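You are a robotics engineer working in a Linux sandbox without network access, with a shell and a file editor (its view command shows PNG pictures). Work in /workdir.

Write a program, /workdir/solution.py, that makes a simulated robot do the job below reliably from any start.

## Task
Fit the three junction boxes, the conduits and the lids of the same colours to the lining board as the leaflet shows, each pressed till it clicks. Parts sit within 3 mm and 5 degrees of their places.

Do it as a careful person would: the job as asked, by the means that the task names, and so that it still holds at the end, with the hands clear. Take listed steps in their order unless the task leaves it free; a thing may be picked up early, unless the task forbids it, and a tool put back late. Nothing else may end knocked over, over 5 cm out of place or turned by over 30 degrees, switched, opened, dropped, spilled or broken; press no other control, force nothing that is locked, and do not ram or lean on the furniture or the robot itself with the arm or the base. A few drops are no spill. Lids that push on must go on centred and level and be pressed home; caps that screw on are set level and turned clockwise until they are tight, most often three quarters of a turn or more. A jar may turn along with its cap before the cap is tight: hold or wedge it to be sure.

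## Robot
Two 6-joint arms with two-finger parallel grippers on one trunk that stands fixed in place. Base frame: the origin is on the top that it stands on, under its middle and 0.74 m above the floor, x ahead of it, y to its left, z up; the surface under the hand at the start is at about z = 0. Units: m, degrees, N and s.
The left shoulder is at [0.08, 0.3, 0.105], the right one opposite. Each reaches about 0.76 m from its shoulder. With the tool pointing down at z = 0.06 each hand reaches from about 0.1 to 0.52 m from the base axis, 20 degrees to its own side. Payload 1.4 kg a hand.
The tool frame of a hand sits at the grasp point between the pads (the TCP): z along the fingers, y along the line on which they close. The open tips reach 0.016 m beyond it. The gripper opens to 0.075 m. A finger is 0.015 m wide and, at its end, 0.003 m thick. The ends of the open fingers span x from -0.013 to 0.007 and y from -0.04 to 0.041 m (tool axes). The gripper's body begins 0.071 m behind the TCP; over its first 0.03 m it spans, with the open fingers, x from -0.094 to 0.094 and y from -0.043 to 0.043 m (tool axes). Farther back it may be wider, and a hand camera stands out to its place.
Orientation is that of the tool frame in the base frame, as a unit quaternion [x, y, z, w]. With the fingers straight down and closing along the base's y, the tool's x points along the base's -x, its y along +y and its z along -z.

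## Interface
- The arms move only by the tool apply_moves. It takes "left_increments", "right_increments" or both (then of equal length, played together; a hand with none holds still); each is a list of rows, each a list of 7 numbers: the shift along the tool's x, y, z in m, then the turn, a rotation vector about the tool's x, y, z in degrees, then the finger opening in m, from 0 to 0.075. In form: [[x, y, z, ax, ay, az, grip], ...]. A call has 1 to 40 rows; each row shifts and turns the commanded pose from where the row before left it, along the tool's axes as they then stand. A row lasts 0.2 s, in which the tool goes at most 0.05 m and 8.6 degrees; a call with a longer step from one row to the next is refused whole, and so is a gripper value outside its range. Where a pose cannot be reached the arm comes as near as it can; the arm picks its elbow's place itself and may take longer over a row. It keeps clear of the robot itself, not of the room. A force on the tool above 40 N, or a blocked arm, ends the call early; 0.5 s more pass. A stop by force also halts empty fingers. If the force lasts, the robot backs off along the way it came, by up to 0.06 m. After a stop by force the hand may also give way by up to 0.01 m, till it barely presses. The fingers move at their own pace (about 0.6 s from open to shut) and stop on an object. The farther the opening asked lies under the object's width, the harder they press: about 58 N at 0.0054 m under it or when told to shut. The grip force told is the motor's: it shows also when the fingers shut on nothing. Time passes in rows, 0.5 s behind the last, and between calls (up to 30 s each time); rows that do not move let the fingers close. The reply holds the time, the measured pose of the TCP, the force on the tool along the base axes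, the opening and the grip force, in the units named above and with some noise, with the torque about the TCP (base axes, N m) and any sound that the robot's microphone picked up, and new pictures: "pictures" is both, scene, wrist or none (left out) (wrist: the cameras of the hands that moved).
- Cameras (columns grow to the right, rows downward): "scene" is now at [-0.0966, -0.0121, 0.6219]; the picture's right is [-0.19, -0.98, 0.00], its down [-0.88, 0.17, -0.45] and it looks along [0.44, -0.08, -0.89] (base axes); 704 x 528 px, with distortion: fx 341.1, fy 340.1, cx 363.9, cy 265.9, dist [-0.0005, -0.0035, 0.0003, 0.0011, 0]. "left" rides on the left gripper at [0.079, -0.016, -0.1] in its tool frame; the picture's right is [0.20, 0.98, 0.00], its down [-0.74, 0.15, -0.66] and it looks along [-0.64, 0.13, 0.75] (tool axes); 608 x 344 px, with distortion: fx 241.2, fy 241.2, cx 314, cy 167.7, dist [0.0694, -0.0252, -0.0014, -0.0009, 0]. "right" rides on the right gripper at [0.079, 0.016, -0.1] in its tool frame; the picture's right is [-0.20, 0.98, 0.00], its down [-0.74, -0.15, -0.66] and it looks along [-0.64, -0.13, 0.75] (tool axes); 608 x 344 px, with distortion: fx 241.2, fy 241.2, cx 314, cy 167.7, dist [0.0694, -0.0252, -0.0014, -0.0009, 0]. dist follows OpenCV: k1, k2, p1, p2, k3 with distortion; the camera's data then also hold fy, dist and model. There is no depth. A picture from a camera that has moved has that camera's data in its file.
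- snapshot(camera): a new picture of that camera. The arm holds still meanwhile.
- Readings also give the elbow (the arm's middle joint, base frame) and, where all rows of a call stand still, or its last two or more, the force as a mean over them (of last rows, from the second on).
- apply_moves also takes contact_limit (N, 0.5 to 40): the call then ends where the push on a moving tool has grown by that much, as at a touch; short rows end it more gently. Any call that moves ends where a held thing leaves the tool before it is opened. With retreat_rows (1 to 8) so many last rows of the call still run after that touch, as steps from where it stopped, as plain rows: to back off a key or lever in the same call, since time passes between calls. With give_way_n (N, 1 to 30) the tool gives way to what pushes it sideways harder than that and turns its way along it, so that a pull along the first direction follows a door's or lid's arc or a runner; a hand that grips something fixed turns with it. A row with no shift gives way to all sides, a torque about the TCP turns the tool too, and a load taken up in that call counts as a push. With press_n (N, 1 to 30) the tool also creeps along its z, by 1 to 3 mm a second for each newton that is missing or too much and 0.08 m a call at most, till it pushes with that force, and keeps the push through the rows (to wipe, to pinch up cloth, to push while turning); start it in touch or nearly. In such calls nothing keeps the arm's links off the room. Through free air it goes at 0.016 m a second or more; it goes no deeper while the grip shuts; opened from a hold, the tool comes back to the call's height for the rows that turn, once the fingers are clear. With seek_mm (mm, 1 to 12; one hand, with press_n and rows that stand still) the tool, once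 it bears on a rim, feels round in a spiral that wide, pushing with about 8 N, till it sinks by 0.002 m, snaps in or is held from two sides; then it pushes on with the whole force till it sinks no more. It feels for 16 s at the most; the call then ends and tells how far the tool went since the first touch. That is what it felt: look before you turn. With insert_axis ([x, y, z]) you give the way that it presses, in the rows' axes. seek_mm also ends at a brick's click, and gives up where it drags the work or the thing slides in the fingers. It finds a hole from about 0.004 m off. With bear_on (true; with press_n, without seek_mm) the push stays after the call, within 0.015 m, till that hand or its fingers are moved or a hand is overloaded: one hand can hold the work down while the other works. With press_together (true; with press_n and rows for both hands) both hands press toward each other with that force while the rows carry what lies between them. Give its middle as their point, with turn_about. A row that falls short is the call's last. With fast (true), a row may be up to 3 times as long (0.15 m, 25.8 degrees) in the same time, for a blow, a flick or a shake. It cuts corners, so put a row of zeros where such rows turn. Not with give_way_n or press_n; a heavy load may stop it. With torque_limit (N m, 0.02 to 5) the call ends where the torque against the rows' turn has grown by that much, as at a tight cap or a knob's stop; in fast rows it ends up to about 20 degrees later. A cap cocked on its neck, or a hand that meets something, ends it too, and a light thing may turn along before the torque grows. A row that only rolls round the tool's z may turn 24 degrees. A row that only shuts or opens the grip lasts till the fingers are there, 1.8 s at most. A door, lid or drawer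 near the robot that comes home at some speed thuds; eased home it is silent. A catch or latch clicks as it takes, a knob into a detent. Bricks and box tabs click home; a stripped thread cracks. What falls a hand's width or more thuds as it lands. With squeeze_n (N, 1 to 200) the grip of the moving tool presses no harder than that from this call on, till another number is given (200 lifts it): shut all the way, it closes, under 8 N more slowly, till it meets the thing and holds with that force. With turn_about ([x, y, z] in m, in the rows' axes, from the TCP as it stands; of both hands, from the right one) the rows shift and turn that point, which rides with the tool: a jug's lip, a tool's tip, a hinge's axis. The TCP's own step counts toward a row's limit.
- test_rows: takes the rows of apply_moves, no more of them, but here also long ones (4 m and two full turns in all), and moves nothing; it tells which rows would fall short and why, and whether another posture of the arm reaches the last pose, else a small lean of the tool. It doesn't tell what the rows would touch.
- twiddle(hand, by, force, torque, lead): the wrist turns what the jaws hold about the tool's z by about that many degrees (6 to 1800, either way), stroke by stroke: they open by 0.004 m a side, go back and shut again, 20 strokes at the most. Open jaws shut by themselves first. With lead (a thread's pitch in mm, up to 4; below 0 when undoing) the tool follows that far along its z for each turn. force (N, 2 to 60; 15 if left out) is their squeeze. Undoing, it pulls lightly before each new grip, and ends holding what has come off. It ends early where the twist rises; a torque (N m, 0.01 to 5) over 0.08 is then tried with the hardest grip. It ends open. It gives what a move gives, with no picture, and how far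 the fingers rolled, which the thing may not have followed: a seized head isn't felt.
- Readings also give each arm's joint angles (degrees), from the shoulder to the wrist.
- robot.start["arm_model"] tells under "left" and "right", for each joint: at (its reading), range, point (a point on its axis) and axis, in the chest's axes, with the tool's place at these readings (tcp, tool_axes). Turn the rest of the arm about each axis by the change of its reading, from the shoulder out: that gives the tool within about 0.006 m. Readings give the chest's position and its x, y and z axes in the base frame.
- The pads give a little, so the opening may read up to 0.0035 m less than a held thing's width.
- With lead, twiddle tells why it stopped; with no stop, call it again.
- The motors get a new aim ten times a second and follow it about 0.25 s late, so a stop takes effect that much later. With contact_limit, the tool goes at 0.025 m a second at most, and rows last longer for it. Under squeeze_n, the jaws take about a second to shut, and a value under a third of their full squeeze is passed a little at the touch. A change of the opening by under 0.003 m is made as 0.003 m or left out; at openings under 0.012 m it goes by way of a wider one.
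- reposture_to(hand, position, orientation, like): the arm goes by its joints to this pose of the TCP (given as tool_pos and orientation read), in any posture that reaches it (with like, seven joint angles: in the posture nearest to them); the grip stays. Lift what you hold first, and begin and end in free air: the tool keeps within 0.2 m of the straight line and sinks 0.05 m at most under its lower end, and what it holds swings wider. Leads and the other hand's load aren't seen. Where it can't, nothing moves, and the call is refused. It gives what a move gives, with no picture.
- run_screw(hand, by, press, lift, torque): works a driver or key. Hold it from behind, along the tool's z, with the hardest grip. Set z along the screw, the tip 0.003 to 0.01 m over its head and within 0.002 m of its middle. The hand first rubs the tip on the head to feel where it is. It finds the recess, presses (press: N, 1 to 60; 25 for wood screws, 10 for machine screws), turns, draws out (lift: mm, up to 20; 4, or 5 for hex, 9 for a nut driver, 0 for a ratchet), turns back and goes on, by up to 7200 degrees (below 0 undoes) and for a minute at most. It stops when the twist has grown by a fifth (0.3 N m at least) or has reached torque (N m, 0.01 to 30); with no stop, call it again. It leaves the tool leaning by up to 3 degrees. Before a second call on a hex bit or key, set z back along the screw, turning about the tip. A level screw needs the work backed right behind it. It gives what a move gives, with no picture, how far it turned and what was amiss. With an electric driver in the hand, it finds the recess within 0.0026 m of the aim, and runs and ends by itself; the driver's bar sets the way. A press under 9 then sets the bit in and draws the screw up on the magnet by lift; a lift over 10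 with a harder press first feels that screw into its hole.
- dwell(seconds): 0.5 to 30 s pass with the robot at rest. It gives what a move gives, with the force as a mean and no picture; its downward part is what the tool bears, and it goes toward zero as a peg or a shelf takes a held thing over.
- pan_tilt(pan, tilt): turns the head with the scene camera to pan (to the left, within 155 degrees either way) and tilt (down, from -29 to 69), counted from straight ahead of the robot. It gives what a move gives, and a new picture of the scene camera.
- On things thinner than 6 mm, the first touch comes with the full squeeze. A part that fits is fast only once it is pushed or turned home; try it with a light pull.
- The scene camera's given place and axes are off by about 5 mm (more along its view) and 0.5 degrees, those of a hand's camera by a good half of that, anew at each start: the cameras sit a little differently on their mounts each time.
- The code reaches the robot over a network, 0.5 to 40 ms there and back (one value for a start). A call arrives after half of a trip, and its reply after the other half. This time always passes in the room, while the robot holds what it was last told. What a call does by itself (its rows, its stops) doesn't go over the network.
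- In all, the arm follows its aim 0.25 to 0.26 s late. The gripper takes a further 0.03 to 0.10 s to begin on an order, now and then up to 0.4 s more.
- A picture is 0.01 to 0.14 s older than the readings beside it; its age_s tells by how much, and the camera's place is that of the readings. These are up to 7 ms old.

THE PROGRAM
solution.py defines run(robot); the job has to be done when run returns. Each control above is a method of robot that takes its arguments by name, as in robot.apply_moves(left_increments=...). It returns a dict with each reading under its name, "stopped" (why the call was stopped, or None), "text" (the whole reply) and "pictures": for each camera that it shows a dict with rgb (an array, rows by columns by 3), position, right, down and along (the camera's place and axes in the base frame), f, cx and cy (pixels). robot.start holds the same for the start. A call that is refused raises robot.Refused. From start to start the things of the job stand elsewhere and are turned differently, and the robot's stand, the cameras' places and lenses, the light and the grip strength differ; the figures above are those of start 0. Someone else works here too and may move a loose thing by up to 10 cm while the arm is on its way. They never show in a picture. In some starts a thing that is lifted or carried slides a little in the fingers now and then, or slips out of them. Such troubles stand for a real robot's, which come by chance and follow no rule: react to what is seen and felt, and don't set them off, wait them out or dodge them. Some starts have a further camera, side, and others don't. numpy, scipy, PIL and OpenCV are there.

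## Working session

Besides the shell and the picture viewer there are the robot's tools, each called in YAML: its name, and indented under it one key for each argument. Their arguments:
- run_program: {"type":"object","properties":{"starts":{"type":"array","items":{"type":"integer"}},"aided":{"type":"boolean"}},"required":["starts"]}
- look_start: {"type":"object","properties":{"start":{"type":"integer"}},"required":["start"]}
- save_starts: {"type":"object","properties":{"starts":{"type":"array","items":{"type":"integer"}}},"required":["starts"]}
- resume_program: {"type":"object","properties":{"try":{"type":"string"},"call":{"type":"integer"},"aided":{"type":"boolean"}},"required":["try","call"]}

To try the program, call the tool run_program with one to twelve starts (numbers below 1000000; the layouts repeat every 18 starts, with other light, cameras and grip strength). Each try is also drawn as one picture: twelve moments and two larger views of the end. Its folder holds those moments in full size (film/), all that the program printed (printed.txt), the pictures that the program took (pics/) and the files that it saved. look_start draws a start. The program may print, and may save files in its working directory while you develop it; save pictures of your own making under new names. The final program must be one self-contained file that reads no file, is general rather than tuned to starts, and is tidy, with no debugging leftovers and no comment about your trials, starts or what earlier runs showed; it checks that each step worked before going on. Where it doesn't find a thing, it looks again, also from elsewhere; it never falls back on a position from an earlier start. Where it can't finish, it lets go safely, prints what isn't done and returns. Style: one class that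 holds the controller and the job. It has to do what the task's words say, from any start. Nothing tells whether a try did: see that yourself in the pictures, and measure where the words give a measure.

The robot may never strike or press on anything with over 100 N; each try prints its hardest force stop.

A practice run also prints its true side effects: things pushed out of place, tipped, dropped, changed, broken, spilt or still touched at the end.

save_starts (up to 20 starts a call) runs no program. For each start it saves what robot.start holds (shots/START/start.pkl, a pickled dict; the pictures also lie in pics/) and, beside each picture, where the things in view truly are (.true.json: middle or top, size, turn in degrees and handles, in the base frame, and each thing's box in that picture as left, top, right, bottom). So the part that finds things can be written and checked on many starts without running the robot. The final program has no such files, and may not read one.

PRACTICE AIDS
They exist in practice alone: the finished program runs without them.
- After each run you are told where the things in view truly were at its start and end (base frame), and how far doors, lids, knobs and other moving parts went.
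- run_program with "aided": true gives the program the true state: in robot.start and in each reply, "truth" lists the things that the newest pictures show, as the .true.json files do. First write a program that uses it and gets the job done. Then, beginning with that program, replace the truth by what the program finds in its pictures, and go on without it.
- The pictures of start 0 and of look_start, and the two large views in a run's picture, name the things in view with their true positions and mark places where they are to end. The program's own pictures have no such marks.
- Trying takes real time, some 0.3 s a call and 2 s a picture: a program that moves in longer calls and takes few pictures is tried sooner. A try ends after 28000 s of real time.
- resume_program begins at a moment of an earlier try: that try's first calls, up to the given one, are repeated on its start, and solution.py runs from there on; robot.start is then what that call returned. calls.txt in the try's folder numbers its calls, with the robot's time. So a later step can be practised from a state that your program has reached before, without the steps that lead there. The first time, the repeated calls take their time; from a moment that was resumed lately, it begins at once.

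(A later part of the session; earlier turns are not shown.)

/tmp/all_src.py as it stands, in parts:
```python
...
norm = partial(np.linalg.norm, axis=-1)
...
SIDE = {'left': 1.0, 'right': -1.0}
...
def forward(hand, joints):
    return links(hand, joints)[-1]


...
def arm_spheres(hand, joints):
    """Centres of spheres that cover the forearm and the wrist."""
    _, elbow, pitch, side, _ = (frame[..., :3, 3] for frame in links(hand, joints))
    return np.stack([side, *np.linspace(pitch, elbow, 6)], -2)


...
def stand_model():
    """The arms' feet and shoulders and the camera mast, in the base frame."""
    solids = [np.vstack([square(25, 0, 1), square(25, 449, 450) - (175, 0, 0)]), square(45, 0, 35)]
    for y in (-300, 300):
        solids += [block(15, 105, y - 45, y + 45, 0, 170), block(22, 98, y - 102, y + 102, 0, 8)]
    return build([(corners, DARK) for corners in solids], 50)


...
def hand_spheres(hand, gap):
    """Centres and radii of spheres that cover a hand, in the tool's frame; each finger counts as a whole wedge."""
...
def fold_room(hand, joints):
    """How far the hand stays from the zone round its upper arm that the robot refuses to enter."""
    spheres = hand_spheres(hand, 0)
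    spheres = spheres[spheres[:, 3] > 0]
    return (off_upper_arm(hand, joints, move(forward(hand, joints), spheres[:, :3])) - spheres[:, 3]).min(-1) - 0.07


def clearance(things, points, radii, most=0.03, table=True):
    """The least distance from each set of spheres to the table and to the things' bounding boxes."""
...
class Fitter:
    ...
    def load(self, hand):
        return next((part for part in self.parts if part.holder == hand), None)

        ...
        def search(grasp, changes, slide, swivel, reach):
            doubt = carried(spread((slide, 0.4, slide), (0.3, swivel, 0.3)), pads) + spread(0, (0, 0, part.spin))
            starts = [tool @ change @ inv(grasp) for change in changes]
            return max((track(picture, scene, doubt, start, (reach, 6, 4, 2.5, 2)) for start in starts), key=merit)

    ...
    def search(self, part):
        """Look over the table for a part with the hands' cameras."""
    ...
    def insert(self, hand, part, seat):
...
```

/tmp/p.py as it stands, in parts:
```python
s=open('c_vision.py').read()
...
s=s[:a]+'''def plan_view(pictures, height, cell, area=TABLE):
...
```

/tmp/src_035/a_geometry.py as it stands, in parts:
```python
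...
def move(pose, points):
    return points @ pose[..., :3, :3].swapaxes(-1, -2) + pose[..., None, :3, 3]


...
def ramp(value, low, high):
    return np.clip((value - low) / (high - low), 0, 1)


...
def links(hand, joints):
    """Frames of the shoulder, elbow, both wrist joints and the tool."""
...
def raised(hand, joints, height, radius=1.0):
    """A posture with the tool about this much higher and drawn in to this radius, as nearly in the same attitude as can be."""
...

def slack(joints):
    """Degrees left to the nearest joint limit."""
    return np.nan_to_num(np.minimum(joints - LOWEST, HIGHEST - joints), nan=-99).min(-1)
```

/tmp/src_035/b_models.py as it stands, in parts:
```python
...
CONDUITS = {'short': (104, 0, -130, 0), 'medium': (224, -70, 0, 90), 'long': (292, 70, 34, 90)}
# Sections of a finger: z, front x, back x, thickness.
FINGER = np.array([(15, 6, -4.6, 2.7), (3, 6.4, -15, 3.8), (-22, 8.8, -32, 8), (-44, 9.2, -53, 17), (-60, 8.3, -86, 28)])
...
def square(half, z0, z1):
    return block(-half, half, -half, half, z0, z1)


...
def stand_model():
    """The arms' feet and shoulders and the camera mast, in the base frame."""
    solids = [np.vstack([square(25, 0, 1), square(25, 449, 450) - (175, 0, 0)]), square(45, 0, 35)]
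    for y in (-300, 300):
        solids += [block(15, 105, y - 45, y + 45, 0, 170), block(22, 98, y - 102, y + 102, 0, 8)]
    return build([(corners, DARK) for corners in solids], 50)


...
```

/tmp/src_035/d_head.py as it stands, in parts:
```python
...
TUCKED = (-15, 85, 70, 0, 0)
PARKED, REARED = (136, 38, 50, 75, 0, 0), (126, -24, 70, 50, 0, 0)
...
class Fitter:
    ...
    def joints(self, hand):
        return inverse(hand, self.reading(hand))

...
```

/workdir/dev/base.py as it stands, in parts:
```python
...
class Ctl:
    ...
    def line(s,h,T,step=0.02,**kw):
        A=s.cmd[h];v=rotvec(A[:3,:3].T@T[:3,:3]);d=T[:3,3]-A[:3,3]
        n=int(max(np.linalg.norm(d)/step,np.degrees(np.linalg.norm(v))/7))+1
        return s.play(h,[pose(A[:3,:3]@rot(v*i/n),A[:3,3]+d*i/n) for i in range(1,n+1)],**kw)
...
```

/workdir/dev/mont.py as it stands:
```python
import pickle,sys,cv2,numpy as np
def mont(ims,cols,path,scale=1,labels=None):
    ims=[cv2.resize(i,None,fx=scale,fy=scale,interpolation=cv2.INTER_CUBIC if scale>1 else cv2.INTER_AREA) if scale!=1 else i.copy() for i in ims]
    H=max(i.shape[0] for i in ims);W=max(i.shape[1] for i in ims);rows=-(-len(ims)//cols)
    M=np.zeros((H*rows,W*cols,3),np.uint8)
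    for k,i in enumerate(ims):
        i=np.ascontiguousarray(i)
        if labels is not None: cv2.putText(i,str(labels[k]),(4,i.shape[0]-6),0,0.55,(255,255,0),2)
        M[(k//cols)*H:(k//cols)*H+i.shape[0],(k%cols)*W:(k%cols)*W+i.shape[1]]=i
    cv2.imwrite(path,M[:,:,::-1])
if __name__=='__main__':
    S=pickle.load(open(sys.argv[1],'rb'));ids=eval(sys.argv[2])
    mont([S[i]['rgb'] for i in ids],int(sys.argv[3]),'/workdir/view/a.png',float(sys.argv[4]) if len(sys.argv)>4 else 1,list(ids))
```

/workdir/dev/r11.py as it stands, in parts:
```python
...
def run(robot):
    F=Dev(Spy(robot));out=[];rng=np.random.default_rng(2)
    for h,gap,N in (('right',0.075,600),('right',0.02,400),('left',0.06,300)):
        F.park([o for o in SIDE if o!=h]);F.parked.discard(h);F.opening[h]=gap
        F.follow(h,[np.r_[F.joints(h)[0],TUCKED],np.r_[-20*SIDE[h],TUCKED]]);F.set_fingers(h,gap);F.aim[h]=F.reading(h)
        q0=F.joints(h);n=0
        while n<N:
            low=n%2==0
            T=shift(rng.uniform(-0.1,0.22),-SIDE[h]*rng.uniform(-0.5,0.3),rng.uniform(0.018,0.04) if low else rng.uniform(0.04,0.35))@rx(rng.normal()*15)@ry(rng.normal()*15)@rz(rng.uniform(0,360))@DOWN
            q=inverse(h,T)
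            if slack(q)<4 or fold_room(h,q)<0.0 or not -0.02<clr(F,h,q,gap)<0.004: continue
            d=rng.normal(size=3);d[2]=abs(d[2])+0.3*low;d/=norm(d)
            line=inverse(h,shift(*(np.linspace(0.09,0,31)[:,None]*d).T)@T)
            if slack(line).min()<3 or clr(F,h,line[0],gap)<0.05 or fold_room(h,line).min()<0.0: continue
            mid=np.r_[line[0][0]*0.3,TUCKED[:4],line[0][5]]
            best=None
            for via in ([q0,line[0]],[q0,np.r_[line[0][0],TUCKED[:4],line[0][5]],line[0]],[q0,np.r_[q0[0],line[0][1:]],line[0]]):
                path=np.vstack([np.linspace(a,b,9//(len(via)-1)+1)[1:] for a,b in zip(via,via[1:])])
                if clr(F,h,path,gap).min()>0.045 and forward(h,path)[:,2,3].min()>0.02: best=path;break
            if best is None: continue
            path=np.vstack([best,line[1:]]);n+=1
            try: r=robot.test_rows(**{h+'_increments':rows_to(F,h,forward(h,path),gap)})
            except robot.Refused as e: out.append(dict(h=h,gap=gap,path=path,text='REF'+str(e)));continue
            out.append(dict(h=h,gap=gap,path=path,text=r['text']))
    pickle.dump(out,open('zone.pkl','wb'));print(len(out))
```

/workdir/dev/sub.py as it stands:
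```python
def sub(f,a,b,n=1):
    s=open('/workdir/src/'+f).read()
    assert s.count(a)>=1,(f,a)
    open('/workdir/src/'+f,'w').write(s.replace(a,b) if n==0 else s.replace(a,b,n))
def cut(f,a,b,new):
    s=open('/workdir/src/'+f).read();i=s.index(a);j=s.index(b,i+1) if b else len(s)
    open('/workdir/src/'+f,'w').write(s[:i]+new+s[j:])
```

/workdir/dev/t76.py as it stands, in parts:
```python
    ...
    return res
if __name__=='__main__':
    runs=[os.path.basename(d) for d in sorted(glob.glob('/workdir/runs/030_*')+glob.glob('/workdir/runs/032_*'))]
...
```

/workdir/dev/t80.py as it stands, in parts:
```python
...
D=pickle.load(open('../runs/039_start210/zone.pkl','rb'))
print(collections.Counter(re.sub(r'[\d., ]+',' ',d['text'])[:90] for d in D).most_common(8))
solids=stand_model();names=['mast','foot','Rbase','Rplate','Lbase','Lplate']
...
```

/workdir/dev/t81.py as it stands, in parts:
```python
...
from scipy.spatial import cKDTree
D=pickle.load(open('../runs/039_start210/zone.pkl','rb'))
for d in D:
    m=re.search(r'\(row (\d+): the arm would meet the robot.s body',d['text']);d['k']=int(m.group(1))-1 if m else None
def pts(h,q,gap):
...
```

run_program:
  starts: [210]
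  aided: true

```text
start 210: the program ran to its end; ended at 322 s after 1312 calls; force stops 0; side effects: none; picture: runs/040_start210/film.png
truly, at the start (base frame, m): junction box middle [0.065, -0.126, 0.027], turned -156.0 degrees; box lid middle [0.209, -0.259, 0.014], turned -17.0 degrees; junction box middle [0.416, -0.226, 0.027], turned 111.0 degrees; box lid middle [0.446, -0.342, 0.014], turned 1.0 degrees; junction box middle [0.323, -0.194, 0.027], turned 171.0 degrees; box lid middle [0.535, -0.216, 0.014], turned -135.0 degrees; long conduit middle [0.311, 0.58, 0.01], turned 11.0 degrees; medium conduit middle [0.357, 0.341, 0.01], turned 0.0 degrees; short conduit middle [0.36, 0.384, 0.022], turned -90.0 degrees; leaflet middle [0.566, 0.061, 0.133], turned -88.0 degrees
truly, at the end (base frame, m): junction box middle [0.065, -0.126, 0.027], turned -156.0 degrees; box lid middle [0.209, -0.259, 0.014], turned -17.0 degrees; junction box middle [0.416, -0.226, 0.027], turned 111.0 degrees; box lid middle [0.446, -0.342, 0.014], turned 1.0 degrees; junction box middle [0.323, -0.194, 0.027], turned 171.0 degrees; box lid middle [0.535, -0.216, 0.014], turned -135.0 degrees; long conduit middle [0.311, 0.58, 0.01], turned 11.0 degrees; medium conduit middle [0.357, 0.341, 0.01], turned 0.0 degrees; short conduit middle [0.36, 0.384, 0.022], turned -90.0 degrees; leaflet middle [0.566, 0.061, 0.133], turned -88.0 degrees
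1300
```

```bash
cd /workdir/dev && cat > t82.py <<'E'
from lib import *
import pickle,re,collections
from scipy.optimize import minimize,least_squares
D=pickle.load(open('../runs/039_start210/zone.pkl','rb'))+pickle.load(open('../runs/040_start210/zone.pkl','rb'))
print(collections.Counter(re.sub(r'[\d., ]+',' ',d['text'])[:90] for d in D).most_common(8))
S=[]
for d in D:
    m=re.search(r'\(row (\d+): the arm would meet the robot.s body',d['text'])
    if m:
        k=int(m.group(1))-1
        if k>=11: S+=[(d['h'],d['gap'],d['path'][k],1),(d['h'],d['gap'],d['path'][k-1],0)]
    elif 'every row' in d['text']: S.append((d['h'],d['gap'],d['path'][-1],0))
M=np.diag([1,-1,1,1.])
T=np.array([forward(h,q) if h=='right' else M@forward(h,q)@M for h,g,q,y in S]);G=np.array([s[1] for s in S]);Y=np.array([s[3] for s in S])
pickle.dump((S,T,G,Y),open('zone.pkl','wb'));print(len(S),Y.sum())
def box(P,lo,hi):
    o=np.maximum(lo-P,P-hi);return norm(np.maximum(o,0))+np.minimum(o.max(-1),0)
def body(P,b):
    Q=np.stack([P[...,0],abs(abs(P[...,1])-300),P[...,2]],-1)
    a,e=np.array([b[8],0,0]),np.array([b[9],0,450]);t=np.clip((P-a)@(e-a)/((e-a)@(e-a)),0,1)
    return np.stack([box(Q,np.array([60-b[0],-b[1],-50]),np.array([60+b[0],b[1],b[2]])),
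      box(Q,np.array([60-b[3],-b[4],-50]),np.array([60+b[3],b[4],b[5]])),
      np.maximum(np.hypot(P[...,0]-b[11],P[...,1])-b[6],P[...,2]-b[7]),norm(P-a-t[...,None]*(e-a))-b[10]],-1)
def dist(p,full=False):
    b,f,h=p[:12],p[12:12+4*NF].reshape(-1,4),p[12+4*NF:].reshape(-1,4)
    F=f[None,:,:3]+np.outer(G*500,(0,1,0))[:,None];C=np.concatenate([F,F*(1,-1,1),np.broadcast_to(h[:,:3],(len(G),len(h),3))],1);R=np.r_[f[:,3],f[:,3],h[:,3]]
    P=C@T[:,:3,:3].swapaxes(1,2)+1000*T[:,None,:3,3]
    g=body(P,b)-R[:,None]
    return g if full else g.min((1,2))
f0=[(0,2,10,12),(-10,4,-10,20),(-25,10,-35,32),(-50,14,-55,35)];NF=len(f0)
h0=[(-76,0,-84,40),(-12,0,-84,40),(-44,0,-130,45),(-44,0,-175,45),(79,16,-106,35),(30,8,-108,30),(-44,25,-84,35),(-44,-25,-84,35)]
p0=np.r_[38,102,8,45,45,170,45,35,0,-175,25,0,np.ravel(f0),np.ravel(h0)].astype(float)
def res(p): return np.r_[np.sqrt(np.sqrt(1+np.maximum(dist(p)*(2*Y-1),0)**2)-1+1e-9)*1.0,(p-p0)/25]
if __name__=='__main__':
    p=p0
    r=least_squares(res,p,diff_step=None,x_scale=5,max_nfev=150);p=r.x;d=dist(p);e=d*(2*Y-1)
    print(p[:12].round(0));print(p[12:].reshape(-1,4).round(0));print('cost',r.cost,'err pct',np.percentile(e,[80,90,95,99,100]).round(1))
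    g=dist(p,True);i=g.reshape(len(g),-1).argmin(1);print(collections.Counter((int(k//4),int(k%4)) for k in i[Y==1]).most_common(30))
    pickle.dump(p,open('zonep.pkl','wb'))
E
time OMP_NUM_THREADS=1 python3 t82.py
```

```text
[('every row is in reach', 1017), ("right hand would fall short: row (row : the arm would meet the robot's body; short by m an", 903), ("left hand would fall short: row (row : the arm would meet the robot's body; short by m and", 275), ('right hand would fall short: row (row : the arm would meet the other arm; short by m and d', 5)]
3329 1156
[  52.  129.   82.   35.   62.  170.   75.   74.   33. -140.   47.   -5.]
[[  -2.   -2.    3.  -12.]
 [ -16.   -6.  -26.   -3.]
 [ -10.    2.  -53.   -3.]
 [ -81.   13.  -61.   -9.]
 [ -74.   14.  -82.    2.]
 [ -26.   -1.  -78.   18.]
 [ -44.   -7. -143.   22.]
 [ -50.   79. -190.  -31.]
 [  88.   20. -109.  -14.]
 [  29.   52. -163.  -29.]
 [ -44.  -61. -138.    7.]
 [ -51.  -19.  -98.   21.]]
cost 1330.4999286317598 err pct [ 1.1  3.4  5.4 13.2 38.9]
[((3, 3), 175), ((0, 2), 126), ((12, 3), 120), ((7, 3), 72), ((1, 2), 68), ((8, 3), 57), ((0, 3), 57), ((0, 0), 48), ((1, 0), 36), ((11, 3), 35), ((4, 0), 33), ((2, 3), 33), ((4, 2), 31), ((3, 2), 25), ((14, 3), 25), ((5, 0), 19), ((4, 3), 19), ((10, 3), 17), ((3, 0), 15), ((13, 3), 15), ((9, 3), 14), ((15, 3), 12), ((5, 2), 11), ((2, 0), 10), ((2, 2), 10), ((6, 0), 9), ((9, 0), 7), ((15, 0), 6), ((8, 2), 6), ((14, 1), 5)]
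real	0m58.570s
user	0m49.449s
sys	0m9.014s
```

```bash
cd /workdir/dev && cat > t83.py <<'E'
from lib import *
import pickle,collections
from scipy.optimize import least_squares
S,T,G,Y=pickle.load(open('zone.pkl','rb'))
sp=np.array([hand_spheres('right',g) for g in G])*1000
keep=np.r_[[i for i in range(104) if (i%52)//13 in (0,3) and (i%13)%2==0],np.arange(104,sp.shape[1])] if 0 else np.arange(sp.shape[1])
sp=sp[:,keep];P=sp[...,:3]@T[:,:3,:3].swapaxes(1,2)+1000*T[:,None,:3,3];R=sp[0,:,3]
Q=P.copy();Q[...,1]=abs(Q[...,1])
def cap(P,a,b):
    t=np.clip((P-a)@(b-a)/((b-a)@(b-a)+1e-9),0,1);return norm(P-a-t[...,None]*(b-a))
def caps(p): return [((p[0],0,0),(p[1],0,450),p[2]),((p[3],0,p[4]-1),(p[3],0,p[4]),p[5]),((p[6],p[7],p[8]),(p[6],600-p[7],p[8]),p[9]),((p[10],300,0),(p[10],300,p[11]),p[12])]
def dist(p,full=False):
    g=np.stack([cap(Q,np.array(a,float),np.array(b,float))-r-R-p[13]*(R>0) for a,b,r in caps(p)],-1)
    return g if full else g.min((1,2))
p0=np.array([25,-150,45,0,20,65,60,220,20,50,60,150,60,0.])
for W in (1,4):
    def res(p): return np.r_[np.sqrt(np.sqrt(1+np.maximum(dist(p)*(2*Y-1),0)**2)-1+1e-9)*np.where(Y,W,1)**.5,(p-p0)/25]
    r=least_squares(res,p0,x_scale=5,max_nfev=40);p=r.x;d=dist(p)
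    print(p.round(0),'cost',r.cost,'blocked dist pct',np.percentile(d[Y==1],[50,80,90,95,99,100]).round(1),'free',np.percentile(d[Y==0],[50,20,10,5,1,0]).round(1))
    g=dist(p,True).min(1);k=g.argmin(1)
    for c in range(4): print(' ',c,(k[Y==1]==c).sum(),np.percentile(d[(Y==1)&(k==c)],[5,20,50,80,95,100]).round(0) if (k[Y==1]==c).any() else '')
    g=dist(p,True).min(2);j=g.argmin(1)
    for name,m in (('tip',(j<104)&(j%13<4)),('finger',(j<104)&(j%13>=4)),('palm',(j>=104)&(j<113)),('wrist',(j>=113)&(j<116)),('cam',j>=116)):
        if (m&(Y==1)).any(): print('  ',name,(m&(Y==1)).sum(),np.percentile(d[m&(Y==1)],[5,20,50,80,95,100]).round(0))
E
time OMP_NUM_THREADS=1 python3 t83.py
```

```text
[  34. -141.   23.   -5.   24.   55.   58.  225.   34.   41.   58.  133.   35.   -2.] cost 1855.9288803990896 blocked dist pct [-0.9  3.1  5.8 12.3 31.2 49.3] free [  4.9  -0.7  -2.9  -5.2  -8.9 -16. ]
  0 646 [-9. -5. -1.  4. 19. 49.]
  1 308 [-7. -4. -1.  2.  7. 34.]
  2 196 [-8. -3. -1.  2.  5. 16.]
  3 6 [-5.  2.  8. 16. 19. 20.]
   tip 212 [-8. -4. -0.  2.  5. 16.]
   finger 440 [-9. -5. -1.  3.  8. 41.]
   palm 27 [-5. -3. -1.  2.  5. 26.]
   wrist 7 [-5. -4. -2.  1.  9. 12.]
   cam 470 [-9. -5. -1.  4. 25. 49.]
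[  15. -159.   41.   -4.   25.   56.   57.  226.   36.   42.   62.  131.   42.   -2.] cost 4105.180401415768 blocked dist pct [-3.9  0.2  2.2  4.7 21.  35.2] free [  2.1  -3.9  -8.2 -11.8 -20.7 -35.4]
  0 720 [-18. -11.  -5.   0.   7.  35.]
  1 234 [-10.  -6.  -3.   0.   2.  23.]
  2 193 [-11.  -6.  -3.   0.   2.  10.]
  3 9 [-8. -2.  0.  8. 14. 16.]
   tip 202 [-12.  -7.  -2.   0.   2.  10.]
   finger 442 [-15.  -9.  -4.  -1.   3.  30.]
   palm 24 [-11.  -6.  -4.  -1.   2.   2.]
   wrist 5 [-14. -12.  -6.  -0.   0.   0.]
   cam 483 [-17. -10.  -4.   1.  13.  35.]
real	2m2.847s
user	1m50.155s
sys	0m12.658s
```

```bash
cd /workdir/dev && cat > t84.py <<'E'
exec(open('t83.py').read().split('for W in')[0])
p=np.array([34,-141,23,-5,24,55,58,225,34,41,58,133,35,-2.])
d=dist(p);g=dist(p,True)
im=np.full((1000,1400,3),255,np.uint8)
for i in np.flatnonzero(Y==1):
    j,c=np.unravel_index(g[i].argmin(),g[i].shape)
    if c==0:
        col=(0,0,255) if d[i]>10 else (255,0,0) if R[j]>0 else (0,160,0)
        cv2.circle(im,(int(400+1.8*P[i,j,0]),int(950-1.8*P[i,j,2])),3,col,-1)
        cv2.circle(im,(int(1050+1.8*P[i,j,1]),int(950-1.8*P[i,j,2])),3,col,-1)
cv2.line(im,(400+61,950),(400-254,140),(0,0,0));cv2.line(im,(400,950),(400-315,140),(128,128,128))
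cv2.imwrite('../view/a.png',im)
for i in np.argsort(-d*Y)[:22]:
    j,c=np.unravel_index(g[i].argmin(),g[i].shape);print(round(d[i]),S[i][0],S[i][1],S[i][2].round(0),j,c,P[i,j].round(0))
E
OMP_NUM_THREADS=1 python3 t84.py
```

```text
49 right 0.02 [111.  -9. 127.  74.   7.  98.] 214 0 [ -3. -90. 144.]
44 right 0.02 [115. -11. 127.  72.  -4. -87.] 210 0 [ -1. -84. 155.]
41 right 0.075 [123. -12. 112.  73.  18.  42.] 181 0 [-64. -60. 188.]
41 left 0.06 [-107.   32.   75.   66.   25.  -56.] 103 0 [ 12.  57. 138.]
40 right 0.02 [111. -13. 122.  73. -24. -68.] 210 0 [ 24. -56. 198.]
39 right 0.02 [107. -15. 127.  65. -22. -73.] 213 0 [ 14. -68. 175.]
37 right 0.02 [117. -12. 123.  73.   0.  98.] 207 0 [-11. -59. 145.]
36 right 0.02 [115. -13. 121.  73.   5. -39.] 210 0 [-48. -78. 184.]
36 right 0.02 [109. -14. 124.  68.  -3. -94.] 213 0 [-12. -75. 181.]
35 right 0.02 [114. -11. 135.  56.  -3. -97.] 17 1 [ -8. -74.  74.]
31 right 0.02 [109.  24.  70.  58.  -5.  59.] 219 0 [-73.  82. 335.]
31 right 0.02 [106.  26.  88.  53.   8.  64.] 219 0 [-48.  84. 238.]
31 right 0.02 [117. -15. 130.  56.  13.  93.] 207 0 [-41. -49. 130.]
30 right 0.075 [107.  16.  85.  31.  -9.  61.] 219 0 [-55.  77. 322.]
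30 right 0.02 [120. -12. 124.  60.   9. -35.] 208 0 [-44. -72. 166.]
30 right 0.02 [102. -11. 136.  55. -14.  93.] 123 1 [ 16. -69.  69.]
30 right 0.02 [107.  22.  83.  49.  -9.  41.] 219 0 [-59.  82. 284.]
30 right 0.02 [119. -14. 127.  61.   7.  99.] 207 0 [-42. -48. 138.]
30 right 0.075 [108. -11. 129.  69. -12.  89.] 155 0 [-10. -53. 113.]
28 right 0.02 [103. -13. 143.  41. -37.  52.] 208 0 [ 45. -52. 108.]
27 right 0.02 [110.  24.  64.  63.  -5.  35.] 219 0 [-76.  76. 360.]
26 right 0.02 [105. -14. 133.  57.   6.  82.] 109 1 [  9. -76.  50.]
```

View /workdir/view/a.png

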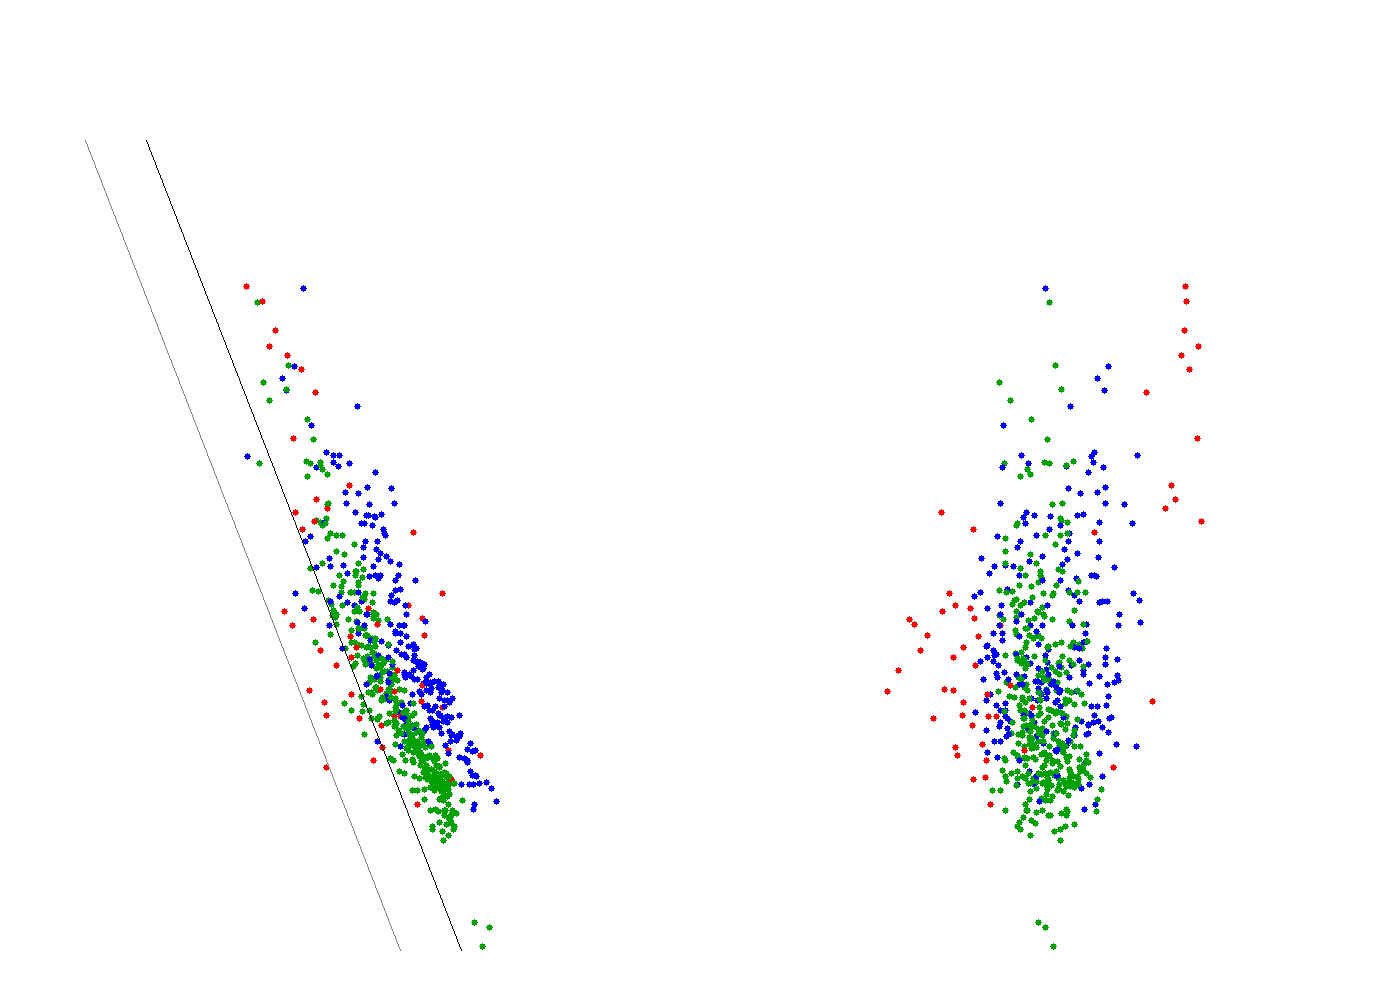

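```bash
cd /workdir/dev && cat > t85.py <<'E'
from lib import *
import pickle,collections
from scipy.optimize import least_squares
S,T,G,Y=pickle.load(open('zone.pkl','rb'))
sp=np.array([hand_spheres('right',g) for g in G])*1000
A=np.array([arm_spheres(h,q)*(1,-SIDE[h],1) for h,g,q,y in S])*1000
P=np.concatenate([sp[...,:3]@T[:,:3,:3].swapaxes(1,2)+1000*T[:,None,:3,3],A],1);R=np.r_[sp[0,:,3],np.full(7,45)];NH=sp.shape[1]
Q=P.copy();Q[...,1]=abs(Q[...,1]);isarm=np.arange(len(R))>=NH
def cap(P,a,b):
    t=np.clip((P-a)@(b-a)/((b-a)@(b-a)+1e-9),0,1);return norm(P-a-t[...,None]*(b-a))
def caps(p): return [((p[0],0,0),(p[1],0,450),p[2]),((p[3],0,p[4]-1),(p[3],0,p[4]),p[5]),((p[6],p[7],p[8]),(p[6],600-p[7],p[8]),p[9]),((p[10],300,0),(p[10],300,p[11]),p[12])]
def dist(p,full=False,Q=Q,m=slice(None)):
    g=np.stack([cap(Q,np.array(a,float),np.array(b,float))-r-R[m]-p[13]*(R[m]>0)*~isarm[m]-p[14]*isarm[m] for a,b,r in caps(p)],-1)
    return g if full else g.min((1,2))
p0=np.array([0,-175,55,-5,24,55,58,225,34,41,58,133,35,0.,0])
# keep the 24 nearest spheres of each sample
near=np.argsort(dist(p0,True).min(2),1)[:,:30];Qn=np.take_along_axis(Q,near[...,None],1)
for W in (1,3):
    def res(p): return np.r_[np.sqrt(np.sqrt(1+np.maximum(dist(p,False,Qn,near)*(2*Y-1),0)**2)-1+1e-9)*np.where(Y,W,1)**.5,(p-p0)/25]
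    r=least_squares(res,p0,x_scale=5,max_nfev=60);p=r.x;d=dist(p)
    print(p.round(0),'cost',r.cost,'blocked dist pct',np.percentile(d[Y==1],[50,80,90,95,99,100]).round(1),'free',np.percentile(d[Y==0],[50,20,10,5,1,0]).round(1))
    g=dist(p,True).min(1);k=g.argmin(1)
    for c in range(4): print(' ',c,(k[Y==1]==c).sum(),np.percentile(d[(Y==1)&(k==c)],[5,20,50,80,95,100]).round(0) if (k[Y==1]==c).any() else '')
    g=dist(p,True).min(2);j=g.argmin(1)
    for name,m in (('finger',(j<208)),('palm',(j>=208)&(j<217)),('wrist',(j>=217)&(j<220)),('cam',(j>=220)&(j<NH)),('arm',j>=NH)):
        if (m&(Y==1)).any(): print('  ',name,(m&(Y==1)).sum(),np.percentile(d[m&(Y==1)],[5,20,50,80,95,100]).round(0))
print(NH)
E
time OMP_NUM_THREADS=1 python3 t85.py
```

```text
[  35. -140.   22.   -5.   25.   55.   58.  225.   34.   41.   58.  133.   35.   -3.   -6.] cost 1686.2089005809057 blocked dist pct [-1.   2.9  5.6  9.5 30.5 49.1] free [  4.8  -0.7  -2.8  -5.1  -8.3 -15.6]
  0 645 [-9. -5. -1.  3. 11. 49.]
  1 309 [-7. -4. -1.  2.  7. 34.]
  2 196 [-8. -3. -1.  2.  5. 16.]
  3 6 [-5.  2.  8. 16. 19. 20.]
   finger 898 [-8. -4. -1.  3.  9. 42.]
   palm 83 [-6. -3.  1.  6. 37. 46.]
   cam 133 [-10.  -6.  -2.   2.   5.  12.]
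   arm 42 [-9. -6. -1.  4.  9. 49.]
[  26. -148.   32.   -5.   24.   56.   57.  226.   36.   42.   56.  130.   40.   -4.   -7.] cost 3242.483894454048 blocked dist pct [-3.2  0.7  2.9  5.6 23.9 43.2] free [  2.5  -3.   -6.3  -8.8 -14.  -21.7]
  0 694 [-14.  -9.  -4.   1.   8.  43.]
  1 260 [-9. -5. -3.  1.  4. 28.]
  2 195 [-11.  -5.  -3.   0.   3.  13.]
  3 7 [-9. -1.  2. 13. 14. 14.]
   finger 899 [-12.  -7.  -3.   1.   4.  30.]
   palm 77 [-10.  -7.  -2.   6.  32.  43.]
   cam 140 [-15.  -9.  -5.  -1.   3.   8.]
   arm 40 [-12.  -8.  -4.   0.   7.   8.]
223
real	0m17.936s
user	0m17.627s
sys	0m0.300s
```

```bash
cd /workdir/dev && cat > t86.py <<'E'
exec(open('t85.py').read().split('# keep the')[0])
p=np.array([35,-140,22,-5,25,55,58,225,34,41,58,133,35,-3,-6.])
d=dist(p);g=dist(p,True)
for i in np.argsort(-d*Y)[:30]:
    # nearest point of the mast line in the tool frame
    L=np.linspace((0,0,0),(-175,0,450),60);loc=(L-1000*T[i,:3,3])@T[i,:3,:3];k=norm(loc-(-30,0,-100)).argmin()
    print(round(d[i]),S[i][0],S[i][1],S[i][2].round(0),'tcp',(1000*T[i,:3,3]).round(0),'mast in tool',loc[k].round(0),'fold',round(1000*fold_room(S[i][0],S[i][2])))
E
OMP_NUM_THREADS=1 python3 t86.py
```

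```text
49 right 0.02 [111.  -9. 127.  74.   7.  98.] tcp [  15. -124.   64.] mast in tool [ -18. -127. -103.] fold 63
46 right 0.02 [115. -11. 127.  72.  -4. -87.] tcp [ -46. -149.   70.] mast in tool [ -63.  125. -105.] fold 67
43 right 0.075 [123. -12. 112.  73.  18.  42.] tcp [ -75. -133.  136.] mast in tool [ -75. -112.  -93.] fold 52
42 right 0.02 [111. -13. 122.  73. -24. -68.] tcp [  21. -114.   98.] mast in tool [-43. 128. -92.] fold 75
40 right 0.02 [107. -15. 127.  65. -22. -73.] tcp [ 21. -97.  81.] mast in tool [-15. 123. -85.] fold 79
38 right 0.02 [115. -13. 121.  73.   5. -39.] tcp [ -49. -163.  105.] mast in tool [-144.   69.  -95.] fold 67
38 right 0.02 [117. -12. 123.  73.   0.  98.] tcp [  5. -99.  90.] mast in tool [  -6. -116.  -94.] fold 78
37 right 0.02 [109. -14. 124.  68.  -3. -94.] tcp [ -45. -106.   94.] mast in tool [-10. 111. -77.] fold 89
34 right 0.02 [114. -11. 135.  56.  -3. -97.] tcp [ -58. -120.   37.] mast in tool [-46. 114. -89.] fold 71
32 right 0.02 [120. -12. 124.  60.   9. -35.] tcp [ -91. -143.   88.] mast in tool [-146.   10.  -92.] fold 74
32 right 0.02 [117. -15. 130.  56.  13.  93.] tcp [-44. -84.  70.] mast in tool [  7. -98. -86.] fold 95
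31 right 0.02 [119. -14. 127.  61.   7.  99.] tcp [-35. -83.  77.] mast in tool [ 17. -94. -83.] fold 94
30 right 0.075 [108. -11. 129.  69. -12.  89.] tcp [  77. -100.   77.] mast in tool [ -77. -125.  -95.] fold 65
29 right 0.02 [102. -11. 136.  55. -14.  93.] tcp [100. -81.  47.] mast in tool [ -98. -112.  -87.] fold 68
29 right 0.02 [103. -13. 143.  41. -37.  52.] tcp [143. -90.  60.] mast in tool [-170.  -34. -103.] fold 57
27 left 0.06 [-120.   -8.  115.   76.    0.  -53.] tcp [  -6. -112.  114.] mast in tool [-82. -97. -92.] fold 72
27 right 0.02 [113. -14. 115.  75.   7.  -4.] tcp [ -31. -143.  132.] mast in tool [-156.   12.  -72.] fold 19
26 right 0.02 [105. -14. 133.  57.   6.  82.] tcp [ 31. -90.  50.] mast in tool [ -77. -104.  -66.] fold 74
26 right 0.02 [105.  -8. 115.  73. -30. 102.] tcp [114. -31. 159.] mast in tool [-117. -104. -106.] fold 106
24 right 0.02 [ 99.  -1. 130.  61. -24. -80.] tcp [  57. -104.   23.] mast in tool [  15.  109. -110.] fold 75
24 right 0.02 [ 96.   3. 131.  68.  24. -65.] tcp [ -59. -156.   55.] mast in tool [ -39.  117. -109.] fold 61
23 right 0.075 [101. -10. 132.  54. -37. -50.] tcp [ 92. -88.  59.] mast in tool [ -26.  131. -108.] fold 58
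22 right 0.075 [ 99.  -4. 131.  67. -16.  58.] tcp [ 118. -130.   60.] mast in tool [-165.  -60. -117.] fold 57
21 right 0.02 [109. -14. 137.  51.  -8.  58.] tcp [ 54. -94.  46.] mast in tool [-117.  -79.  -70.] fold 66
21 left 0.06 [-103.   -9.  118.   69.   17.  -26.] tcp [ 83. -95. 113.] mast in tool [-158.   37.  -88.] fold 34
21 right 0.02 [115. -13. 131.  61.  -9. -65.] tcp [ -32. -132.   55.] mast in tool [-98. 100. -80.] fold 65
21 right 0.075 [134. -51. 142.  70.  -5. -79.] tcp [ -54. -224.   95.] mast in tool [-180.  157.   -7.] fold 1
20 right 0.02 [116. -15. 109.  73.  -7.  74.] tcp [ 10. -55. 172.] mast in tool [-89. -85. -51.] fold 125
20 right 0.075 [122.  -2. 111.  76.   4.  39.] tcp [ -35. -117.  108.] mast in tool [ -77.  -86. -102.] fold 51
19 right 0.075 [112. -15. 112.  73.   6. -22.] tcp [ -48. -126.  148.] mast in tool [-134.   51.  -58.] fold 56
```

```bash
cd /workdir/dev && cat > t87.py <<'E'
exec(open('t85.py').read().split('# keep the')[0])
st=SimpleNamespace(pose=np.eye(4),model=stand_model())
c=1000*clearance([st],P/1000,R/1000,0.1,table=False)
def stats(name,d): print(name,'blocked',np.percentile(d[Y==1],[50,80,90,95,99,100]).round(1),'free',np.percentile(d[Y==0],[50,20,10,5,1,0]).round(1))
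stats('old',c)
for x0,x1,r in ((0,-175,56),(5,-170,52),(10,-165,48),(20,-155,40)):
    m=(cap(Q,np.array([x0,0,0.]),np.array([x1,0,450.]))-r-R+7*isarm).min(1)
    pl=(cap(Q,np.array([57,226,36.]),np.array([57,374,36.]))-42-R).min(1)
    stats((x0,x1,r),np.minimum(np.minimum(m,pl),c));stats('   alone',np.minimum(m,pl))
E
OMP_NUM_THREADS=1 python3 t87.py; cd ..; grep -n "fold_room\|off_upper_arm\|TUCKED" src/*.py
```

```text
old blocked [-13.2   2.   11.3  21.2  33.6  51.1] free [ -1.8 -21.7 -35.2 -47.3 -63.9 -69.5]
(0, -175, 56) blocked [-16.   -3.6  -0.5   1.9   7.4  23.7] free [ -4.1 -23.5 -36.2 -47.7 -63.9 -69.5]
   alone blocked [-5.  -0.2  2.7  4.1 14.7 62. ] free [  2.   -6.5 -11.8 -19.6 -33.3 -50.9]
(5, -170, 52) blocked [-15.9  -3.4  -0.4   2.1   7.2  24. ] free [ -3.8 -23.2 -35.8 -47.3 -63.9 -69.5]
   alone blocked [-5.1 -0.3  2.5  4.1 15.9 62. ] free [  2.   -6.4 -11.3 -17.9 -30.9 -47.8]
(10, -165, 48) blocked [-15.5  -3.2  -0.4   2.2   8.8  25.6] free [ -3.6 -22.8 -35.7 -47.3 -63.9 -69.5]
   alone blocked [-5.1 -0.4  2.4  4.2 17.5 62. ] free [  2.   -6.4 -11.2 -16.2 -28.  -44. ]
(20, -155, 40) blocked [-14.6  -2.9   0.1   2.6  11.   29.5] free [ -3.5 -22.3 -35.2 -47.3 -63.9 -69.5]
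   alone blocked [-5.  -0.4  2.6  5.2 21.1 62. ] free [  2.1  -6.2 -10.3 -14.  -22.3 -33.9]
src/a_geometry.py:128:def off_upper_arm(hand, joints, points):
src/b_models.py:145:def fold_room(hand, joints):
src/b_models.py:149:    return (off_upper_arm(hand, joints, move(forward(hand, joints), spheres[:, :3])) - spheres[:, 3]).min(-1) - 0.07
src/d_head.py:4:TUCKED = (-15, 85, 70, 0, 0)
src/f_motion.py:81:        room = np.minimum(clearance(things, move(tools, spheres[:, :3]), spheres[:, 3], most), fold_room(hand, joints))
src/f_motion.py:85:            room = np.minimum(room, np.minimum(clearance(things, points, 0, most), off_upper_arm(hand, joints, points).min(-1) - 0.045))
src/f_motion.py:96:        tucked = [np.r_[end[0], TUCKED[:4], end[5]] for end in (start, goal)]
src/f_motion.py:106:            self.follow(hand, [np.r_[REARED[0] * SIDE[hand], TUCKED], np.r_[goal[0], TUCKED]])
src/f_motion.py:126:                self.travel(hand, np.r_[self.joints(hand)[0], TUCKED])
src/f_motion.py:127:                self.follow(hand, [np.r_[goal[0], TUCKED]])
src/g_plan.py:25:            strain = 4 * ramp(abs(pressing - stack[0])[able].max(1), 9, 14) ** 2 + 20 * ramp(-fold_room(hand, pressing[able]), -0.03, 0.02) ** 2
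```

```bash
cd /workdir && cat dev/sub.py; python3 - <<'E'
import sys;sys.path.insert(0,'dev')
from sub import *
import os;os.chdir('/workdir/src')
E
sed -n 120,135p src/a_geometry.py; sed -n 140,152p src/b_models.py; cat dev/t20.py
```

```text
def sub(f,a,b,n=1):
    s=open('/workdir/src/'+f).read()
    assert s.count(a)>=1,(f,a)
    open('/workdir/src/'+f,'w').write(s.replace(a,b) if n==0 else s.replace(a,b,n))
def cut(f,a,b,new):
    s=open('/workdir/src/'+f).read();i=s.index(a);j=s.index(b,i+1) if b else len(s)
    open('/workdir/src/'+f,'w').write(s[:i]+new+s[j:])


def arm_spheres(hand, joints):
    """Centres of spheres that cover the forearm and the wrist."""
    _, elbow, pitch, side, _ = (frame[..., :3, 3] for frame in links(hand, joints))
    return np.stack([side, *np.linspace(pitch, elbow, 6)], -2)


def off_upper_arm(hand, joints, points):
    """Distances of points from the upper arm's middle line."""
    local = move(inv(links(hand, joints)[0]), points)
    local[..., 2] -= np.clip(local[..., 2], 0, UPPER_ARM)
    return norm(local)


def sag(joints):
    spheres += [(x, y, -84, 22) for x in (-76, -44, -12) for y in (-24, 0, 24)] + [(-44, 0, z, 33) for z in (-115, -145, -175)]
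    spheres += [(79, -16 * SIDE[hand], -106, 20), (48, -10 * SIDE[hand], -108, 16), (18, 0, -108, 16)]
    return np.array(spheres) / 1000


def fold_room(hand, joints):
    """How far the hand stays from the zone round its upper arm that the robot refuses to enter."""
    spheres = hand_spheres(hand, 0)
    spheres = spheres[spheres[:, 3] > 0]
    return (off_upper_arm(hand, joints, move(forward(hand, joints), spheres[:, :3])) - spheres[:, 3]).min(-1) - 0.07


def clearance(things, points, radii, most=0.03, table=True):
from t13 import *
def world(n):
    F=Fitter(Fake(n));W=pickle.load(open(f'/tmp/world{n}.pkl','rb'))
    for t in [F.board,F.rack,F.leaflet]+F.parts:
        if t.name in W: t.pose,t.doubt=W[t.name]
    return F
def desc(F,part,c):
    o=''
    for T in (part.pose@c.turn,c.target):
        q=F.joints_for(c.hand,T@c.grasp);r=F.room(c.hand,F.joints_for(c.hand,np.array([F.backed_off(T@c.grasp,l) for l in(0,.006,.02,part.hover)])),part.width+0.005,F.standing(part))
        o+=' l%.0f s%.0f r%.0f'%(180-q[1:4].sum(),q[4],r[1:].min()*1000)
    return '%s%s %.1f%s%s'%(c.hand[0],'' if c.final else '*',c.cost,o,' x%.0f'%(c.grasp[0,3]*1000) if part.kind=='conduit' else '')
if __name__=='__main__':
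  for n in eval(sys.argv[1]):
    F=world(n);out=[];t0=time.time()
    for part in F.parts:
        if part.pose is None: continue
        for k in range(4):
            try: c=F.plan(part)
            except Setback as e: out.append(part.name+' FAIL');break
            if not c.final or c.cost>4 or k: out.append(part.name+' '+desc(F,part,c))
            part.pose=c.target
            if c.final: break
        part.pose=F.seat(part)
    print(n%18,'y%.2f'%F.board.pose[1,3],'%.0fs'%(time.time()-t0),' | '.join(out),flush=True)
```

```bash
cd /workdir/dev && python3 - <<'E'
from sub import *
cut('a_geometry.py','def off_upper_arm','def sag','''def off_line(points, a, b):
    """Distances of points from the stretch between a and b."""
    along = np.clip(((points - a) * (b - a)).sum(-1) / norm(b - a) ** 2, 0, 1)
    return norm(points - a - along[..., None] * (b - a))


def off_upper_arm(hand, joints, points):
    return off_line(points, *(frame[..., None, :3, 3] for frame in links(hand, joints)[:2]))


''')
sub('a_geometry.py','''def slack(joints):''','''def tucked(hand, azimuth, roll=0):
    """A posture with the hand folded up high, turned no nearer to the mast than is safe."""
    return np.array([SIDE[hand] * max(SIDE[hand] * azimuth, -65), -15, 85, 70, 0, roll])


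def slack(joints):''')
cut('b_models.py','def fold_room','def clearance','''def body_room(hand, joints, gap):
    """How far an arm stays from the zones that the robot refuses to enter: round its upper arm, the mast and the arms' feet."""
    spheres = hand_spheres(hand, gap)
    points, radii = move(forward(hand, joints), spheres[:, :3]), spheres[:, 3]
    rooms = [off_upper_arm(hand, joints, points[..., radii > 0, :]) - radii[radii > 0] - 0.07,
             off_line(points, *MAST) - radii - 0.056, off_line(arm_spheres(hand, joints), *MAST) - 0.094,
             off_line(np.where((False, True, False), abs(points), points), *FOOT) - radii - 0.044]
    return np.concatenate(rooms, -1).min(-1)


''')
sub('b_models.py','''# Sections of a finger''','''# The middle lines of the camera mast and of the left arm's foot, in metres.
MAST, FOOT = np.array([((0, 0, 0), (-0.175, 0, 0.45)), ((0.057, 0.226, 0.036), (0.057, 0.374, 0.036))])
# Sections of a finger''')
sub('b_models.py','''    solids = [np.vstack([square(25, 0, 1), square(25, 449, 450) - (175, 0, 0)]), square(45, 0, 35)]
''','''    sections = square(25, 0, 0) + np.linspace(*1000 * MAST, 7)[:, None]
    solids = [np.vstack(pair) for pair in zip(sections, sections[1:])] + [square(45, 0, 35)]
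''')
sub('d_head.py','TUCKED = (-15, 85, 70, 0, 0)\n','')
sub('f_motion.py','fold_room(hand, joints))','body_room(hand, joints, gap))')
sub('f_motion.py','''        tucked = [np.r_[end[0], TUCKED[:4], end[5]] for end in (start, goal)]
        for height in (0.05, 0):
            yield [raised(hand, start, height), *tucked, raised(hand, goal, height), goal]''','''        overhead = [tucked(hand, end[0], end[5]) for end in (start, goal)]
        for height in (0.05, 0):
            yield [raised(hand, start, height), *overhead, raised(hand, goal, height), goal]''')
sub('f_motion.py','[np.r_[REARED[0] * SIDE[hand], TUCKED], np.r_[goal[0], TUCKED]]','[tucked(hand, REARED[0] * SIDE[hand]), tucked(hand, goal[0])]')
sub('f_motion.py','np.r_[self.joints(hand)[0], TUCKED]','tucked(hand, self.joints(hand)[0])')
sub('f_motion.py','[np.r_[goal[0], TUCKED]]','[tucked(hand, goal[0])]')
sub('g_plan.py','''            strain = 4 * ramp(abs(pressing - stack[0])[able].max(1), 9, 14) ** 2 + 20 * ramp(-fold_room(hand, pressing[able]), -0.03, 0.02) ** 2
''','''            strain = 4 * ramp(abs(pressing - stack[0])[able].max(1), 9, 14) ** 2
            strain += 20 * ramp(-body_room(hand, pressing[able], part.width), -0.03, 0.02) ** 2
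''')
E
grep -n "TUCKED\|fold_room" ../src/*; cat t13.py | head -30; ls /tmp/world*.pkl | wc -l; ls /tmp/world*.pkl | head -3
```

```text
from lib import *
class Fake:
    def __init__(s,n):
        s.start=pickle.load(open(f'../shots/{n%18}/start.pkl','rb'));s.S=survey(n)
    def pan_tilt(s,pan,tilt): s.pan=pan
    def dwell(s,seconds): return s.start
    def snapshot(s,camera): return {'pictures':{'scene':s.S[0 if s.pan==0 else 1 if s.pan<0 else 2]}}
Fitter.park=lambda s:None
Fitter.joints=lambda s,h:np.r_[137*SIDE[h],PARKED]
def check(F,n):
    out=[]
    T=truth(n)
    for t in F.parts+[F.leaflet]:
        nm={'box':'junction box','lid':'box lid'}.get(getattr(t,'kind',''),t.name)
        if t.pose is None: out.append(t.name+' MISSING');continue
        c=[x for x in T if x['name']==nm]
        if not c: continue
        x=min(c,key=lambda x:norm(np.array(x['centre'][:2])-t.pose[:2,3]));d=(t.pose[:3,3]-x['centre'])*1000;yaw=xyz(t.pose)[5]-x['yaw']
        if 'conduit' in nm: yaw=(yaw+(0 if nm[0]=='s' else 90))%180-90;out.append('%s %.0f,%.0f,%.0f/%.0f(%.2f)'%(nm[0],*d,yaw,t.score))
        elif nm=='junction box': out.append('%.0f,%.0f/%.0f'%(*d[:2],(yaw+180)%360-180))
        else: out.append('%.0f,%.0f/%.0f'%(*d[:2],(yaw+45)%90-45))
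    return ' | '.join(out)
if __name__=='__main__':
  for n in eval(sys.argv[1]):
    F=Fitter(Fake(n));t0=time.time();F.survey()
    print(n,'%.0fs'%(time.time()-t0),check(F,n),'L%.2f R%.2f'%(F.leaflet.score,F.rack.score),None if F.rack.pose is None else xyz(inv(F.board.pose)@F.rack.pose)[[0,1,5]],flush=True)
    pickle.dump({t.name:(t.pose,t.doubt) for t in F.standing()},open(f'/tmp/world{n}.pkl','wb'))
18
/tmp/world18.pkl
/tmp/world19.pkl
/tmp/world20.pkl
```

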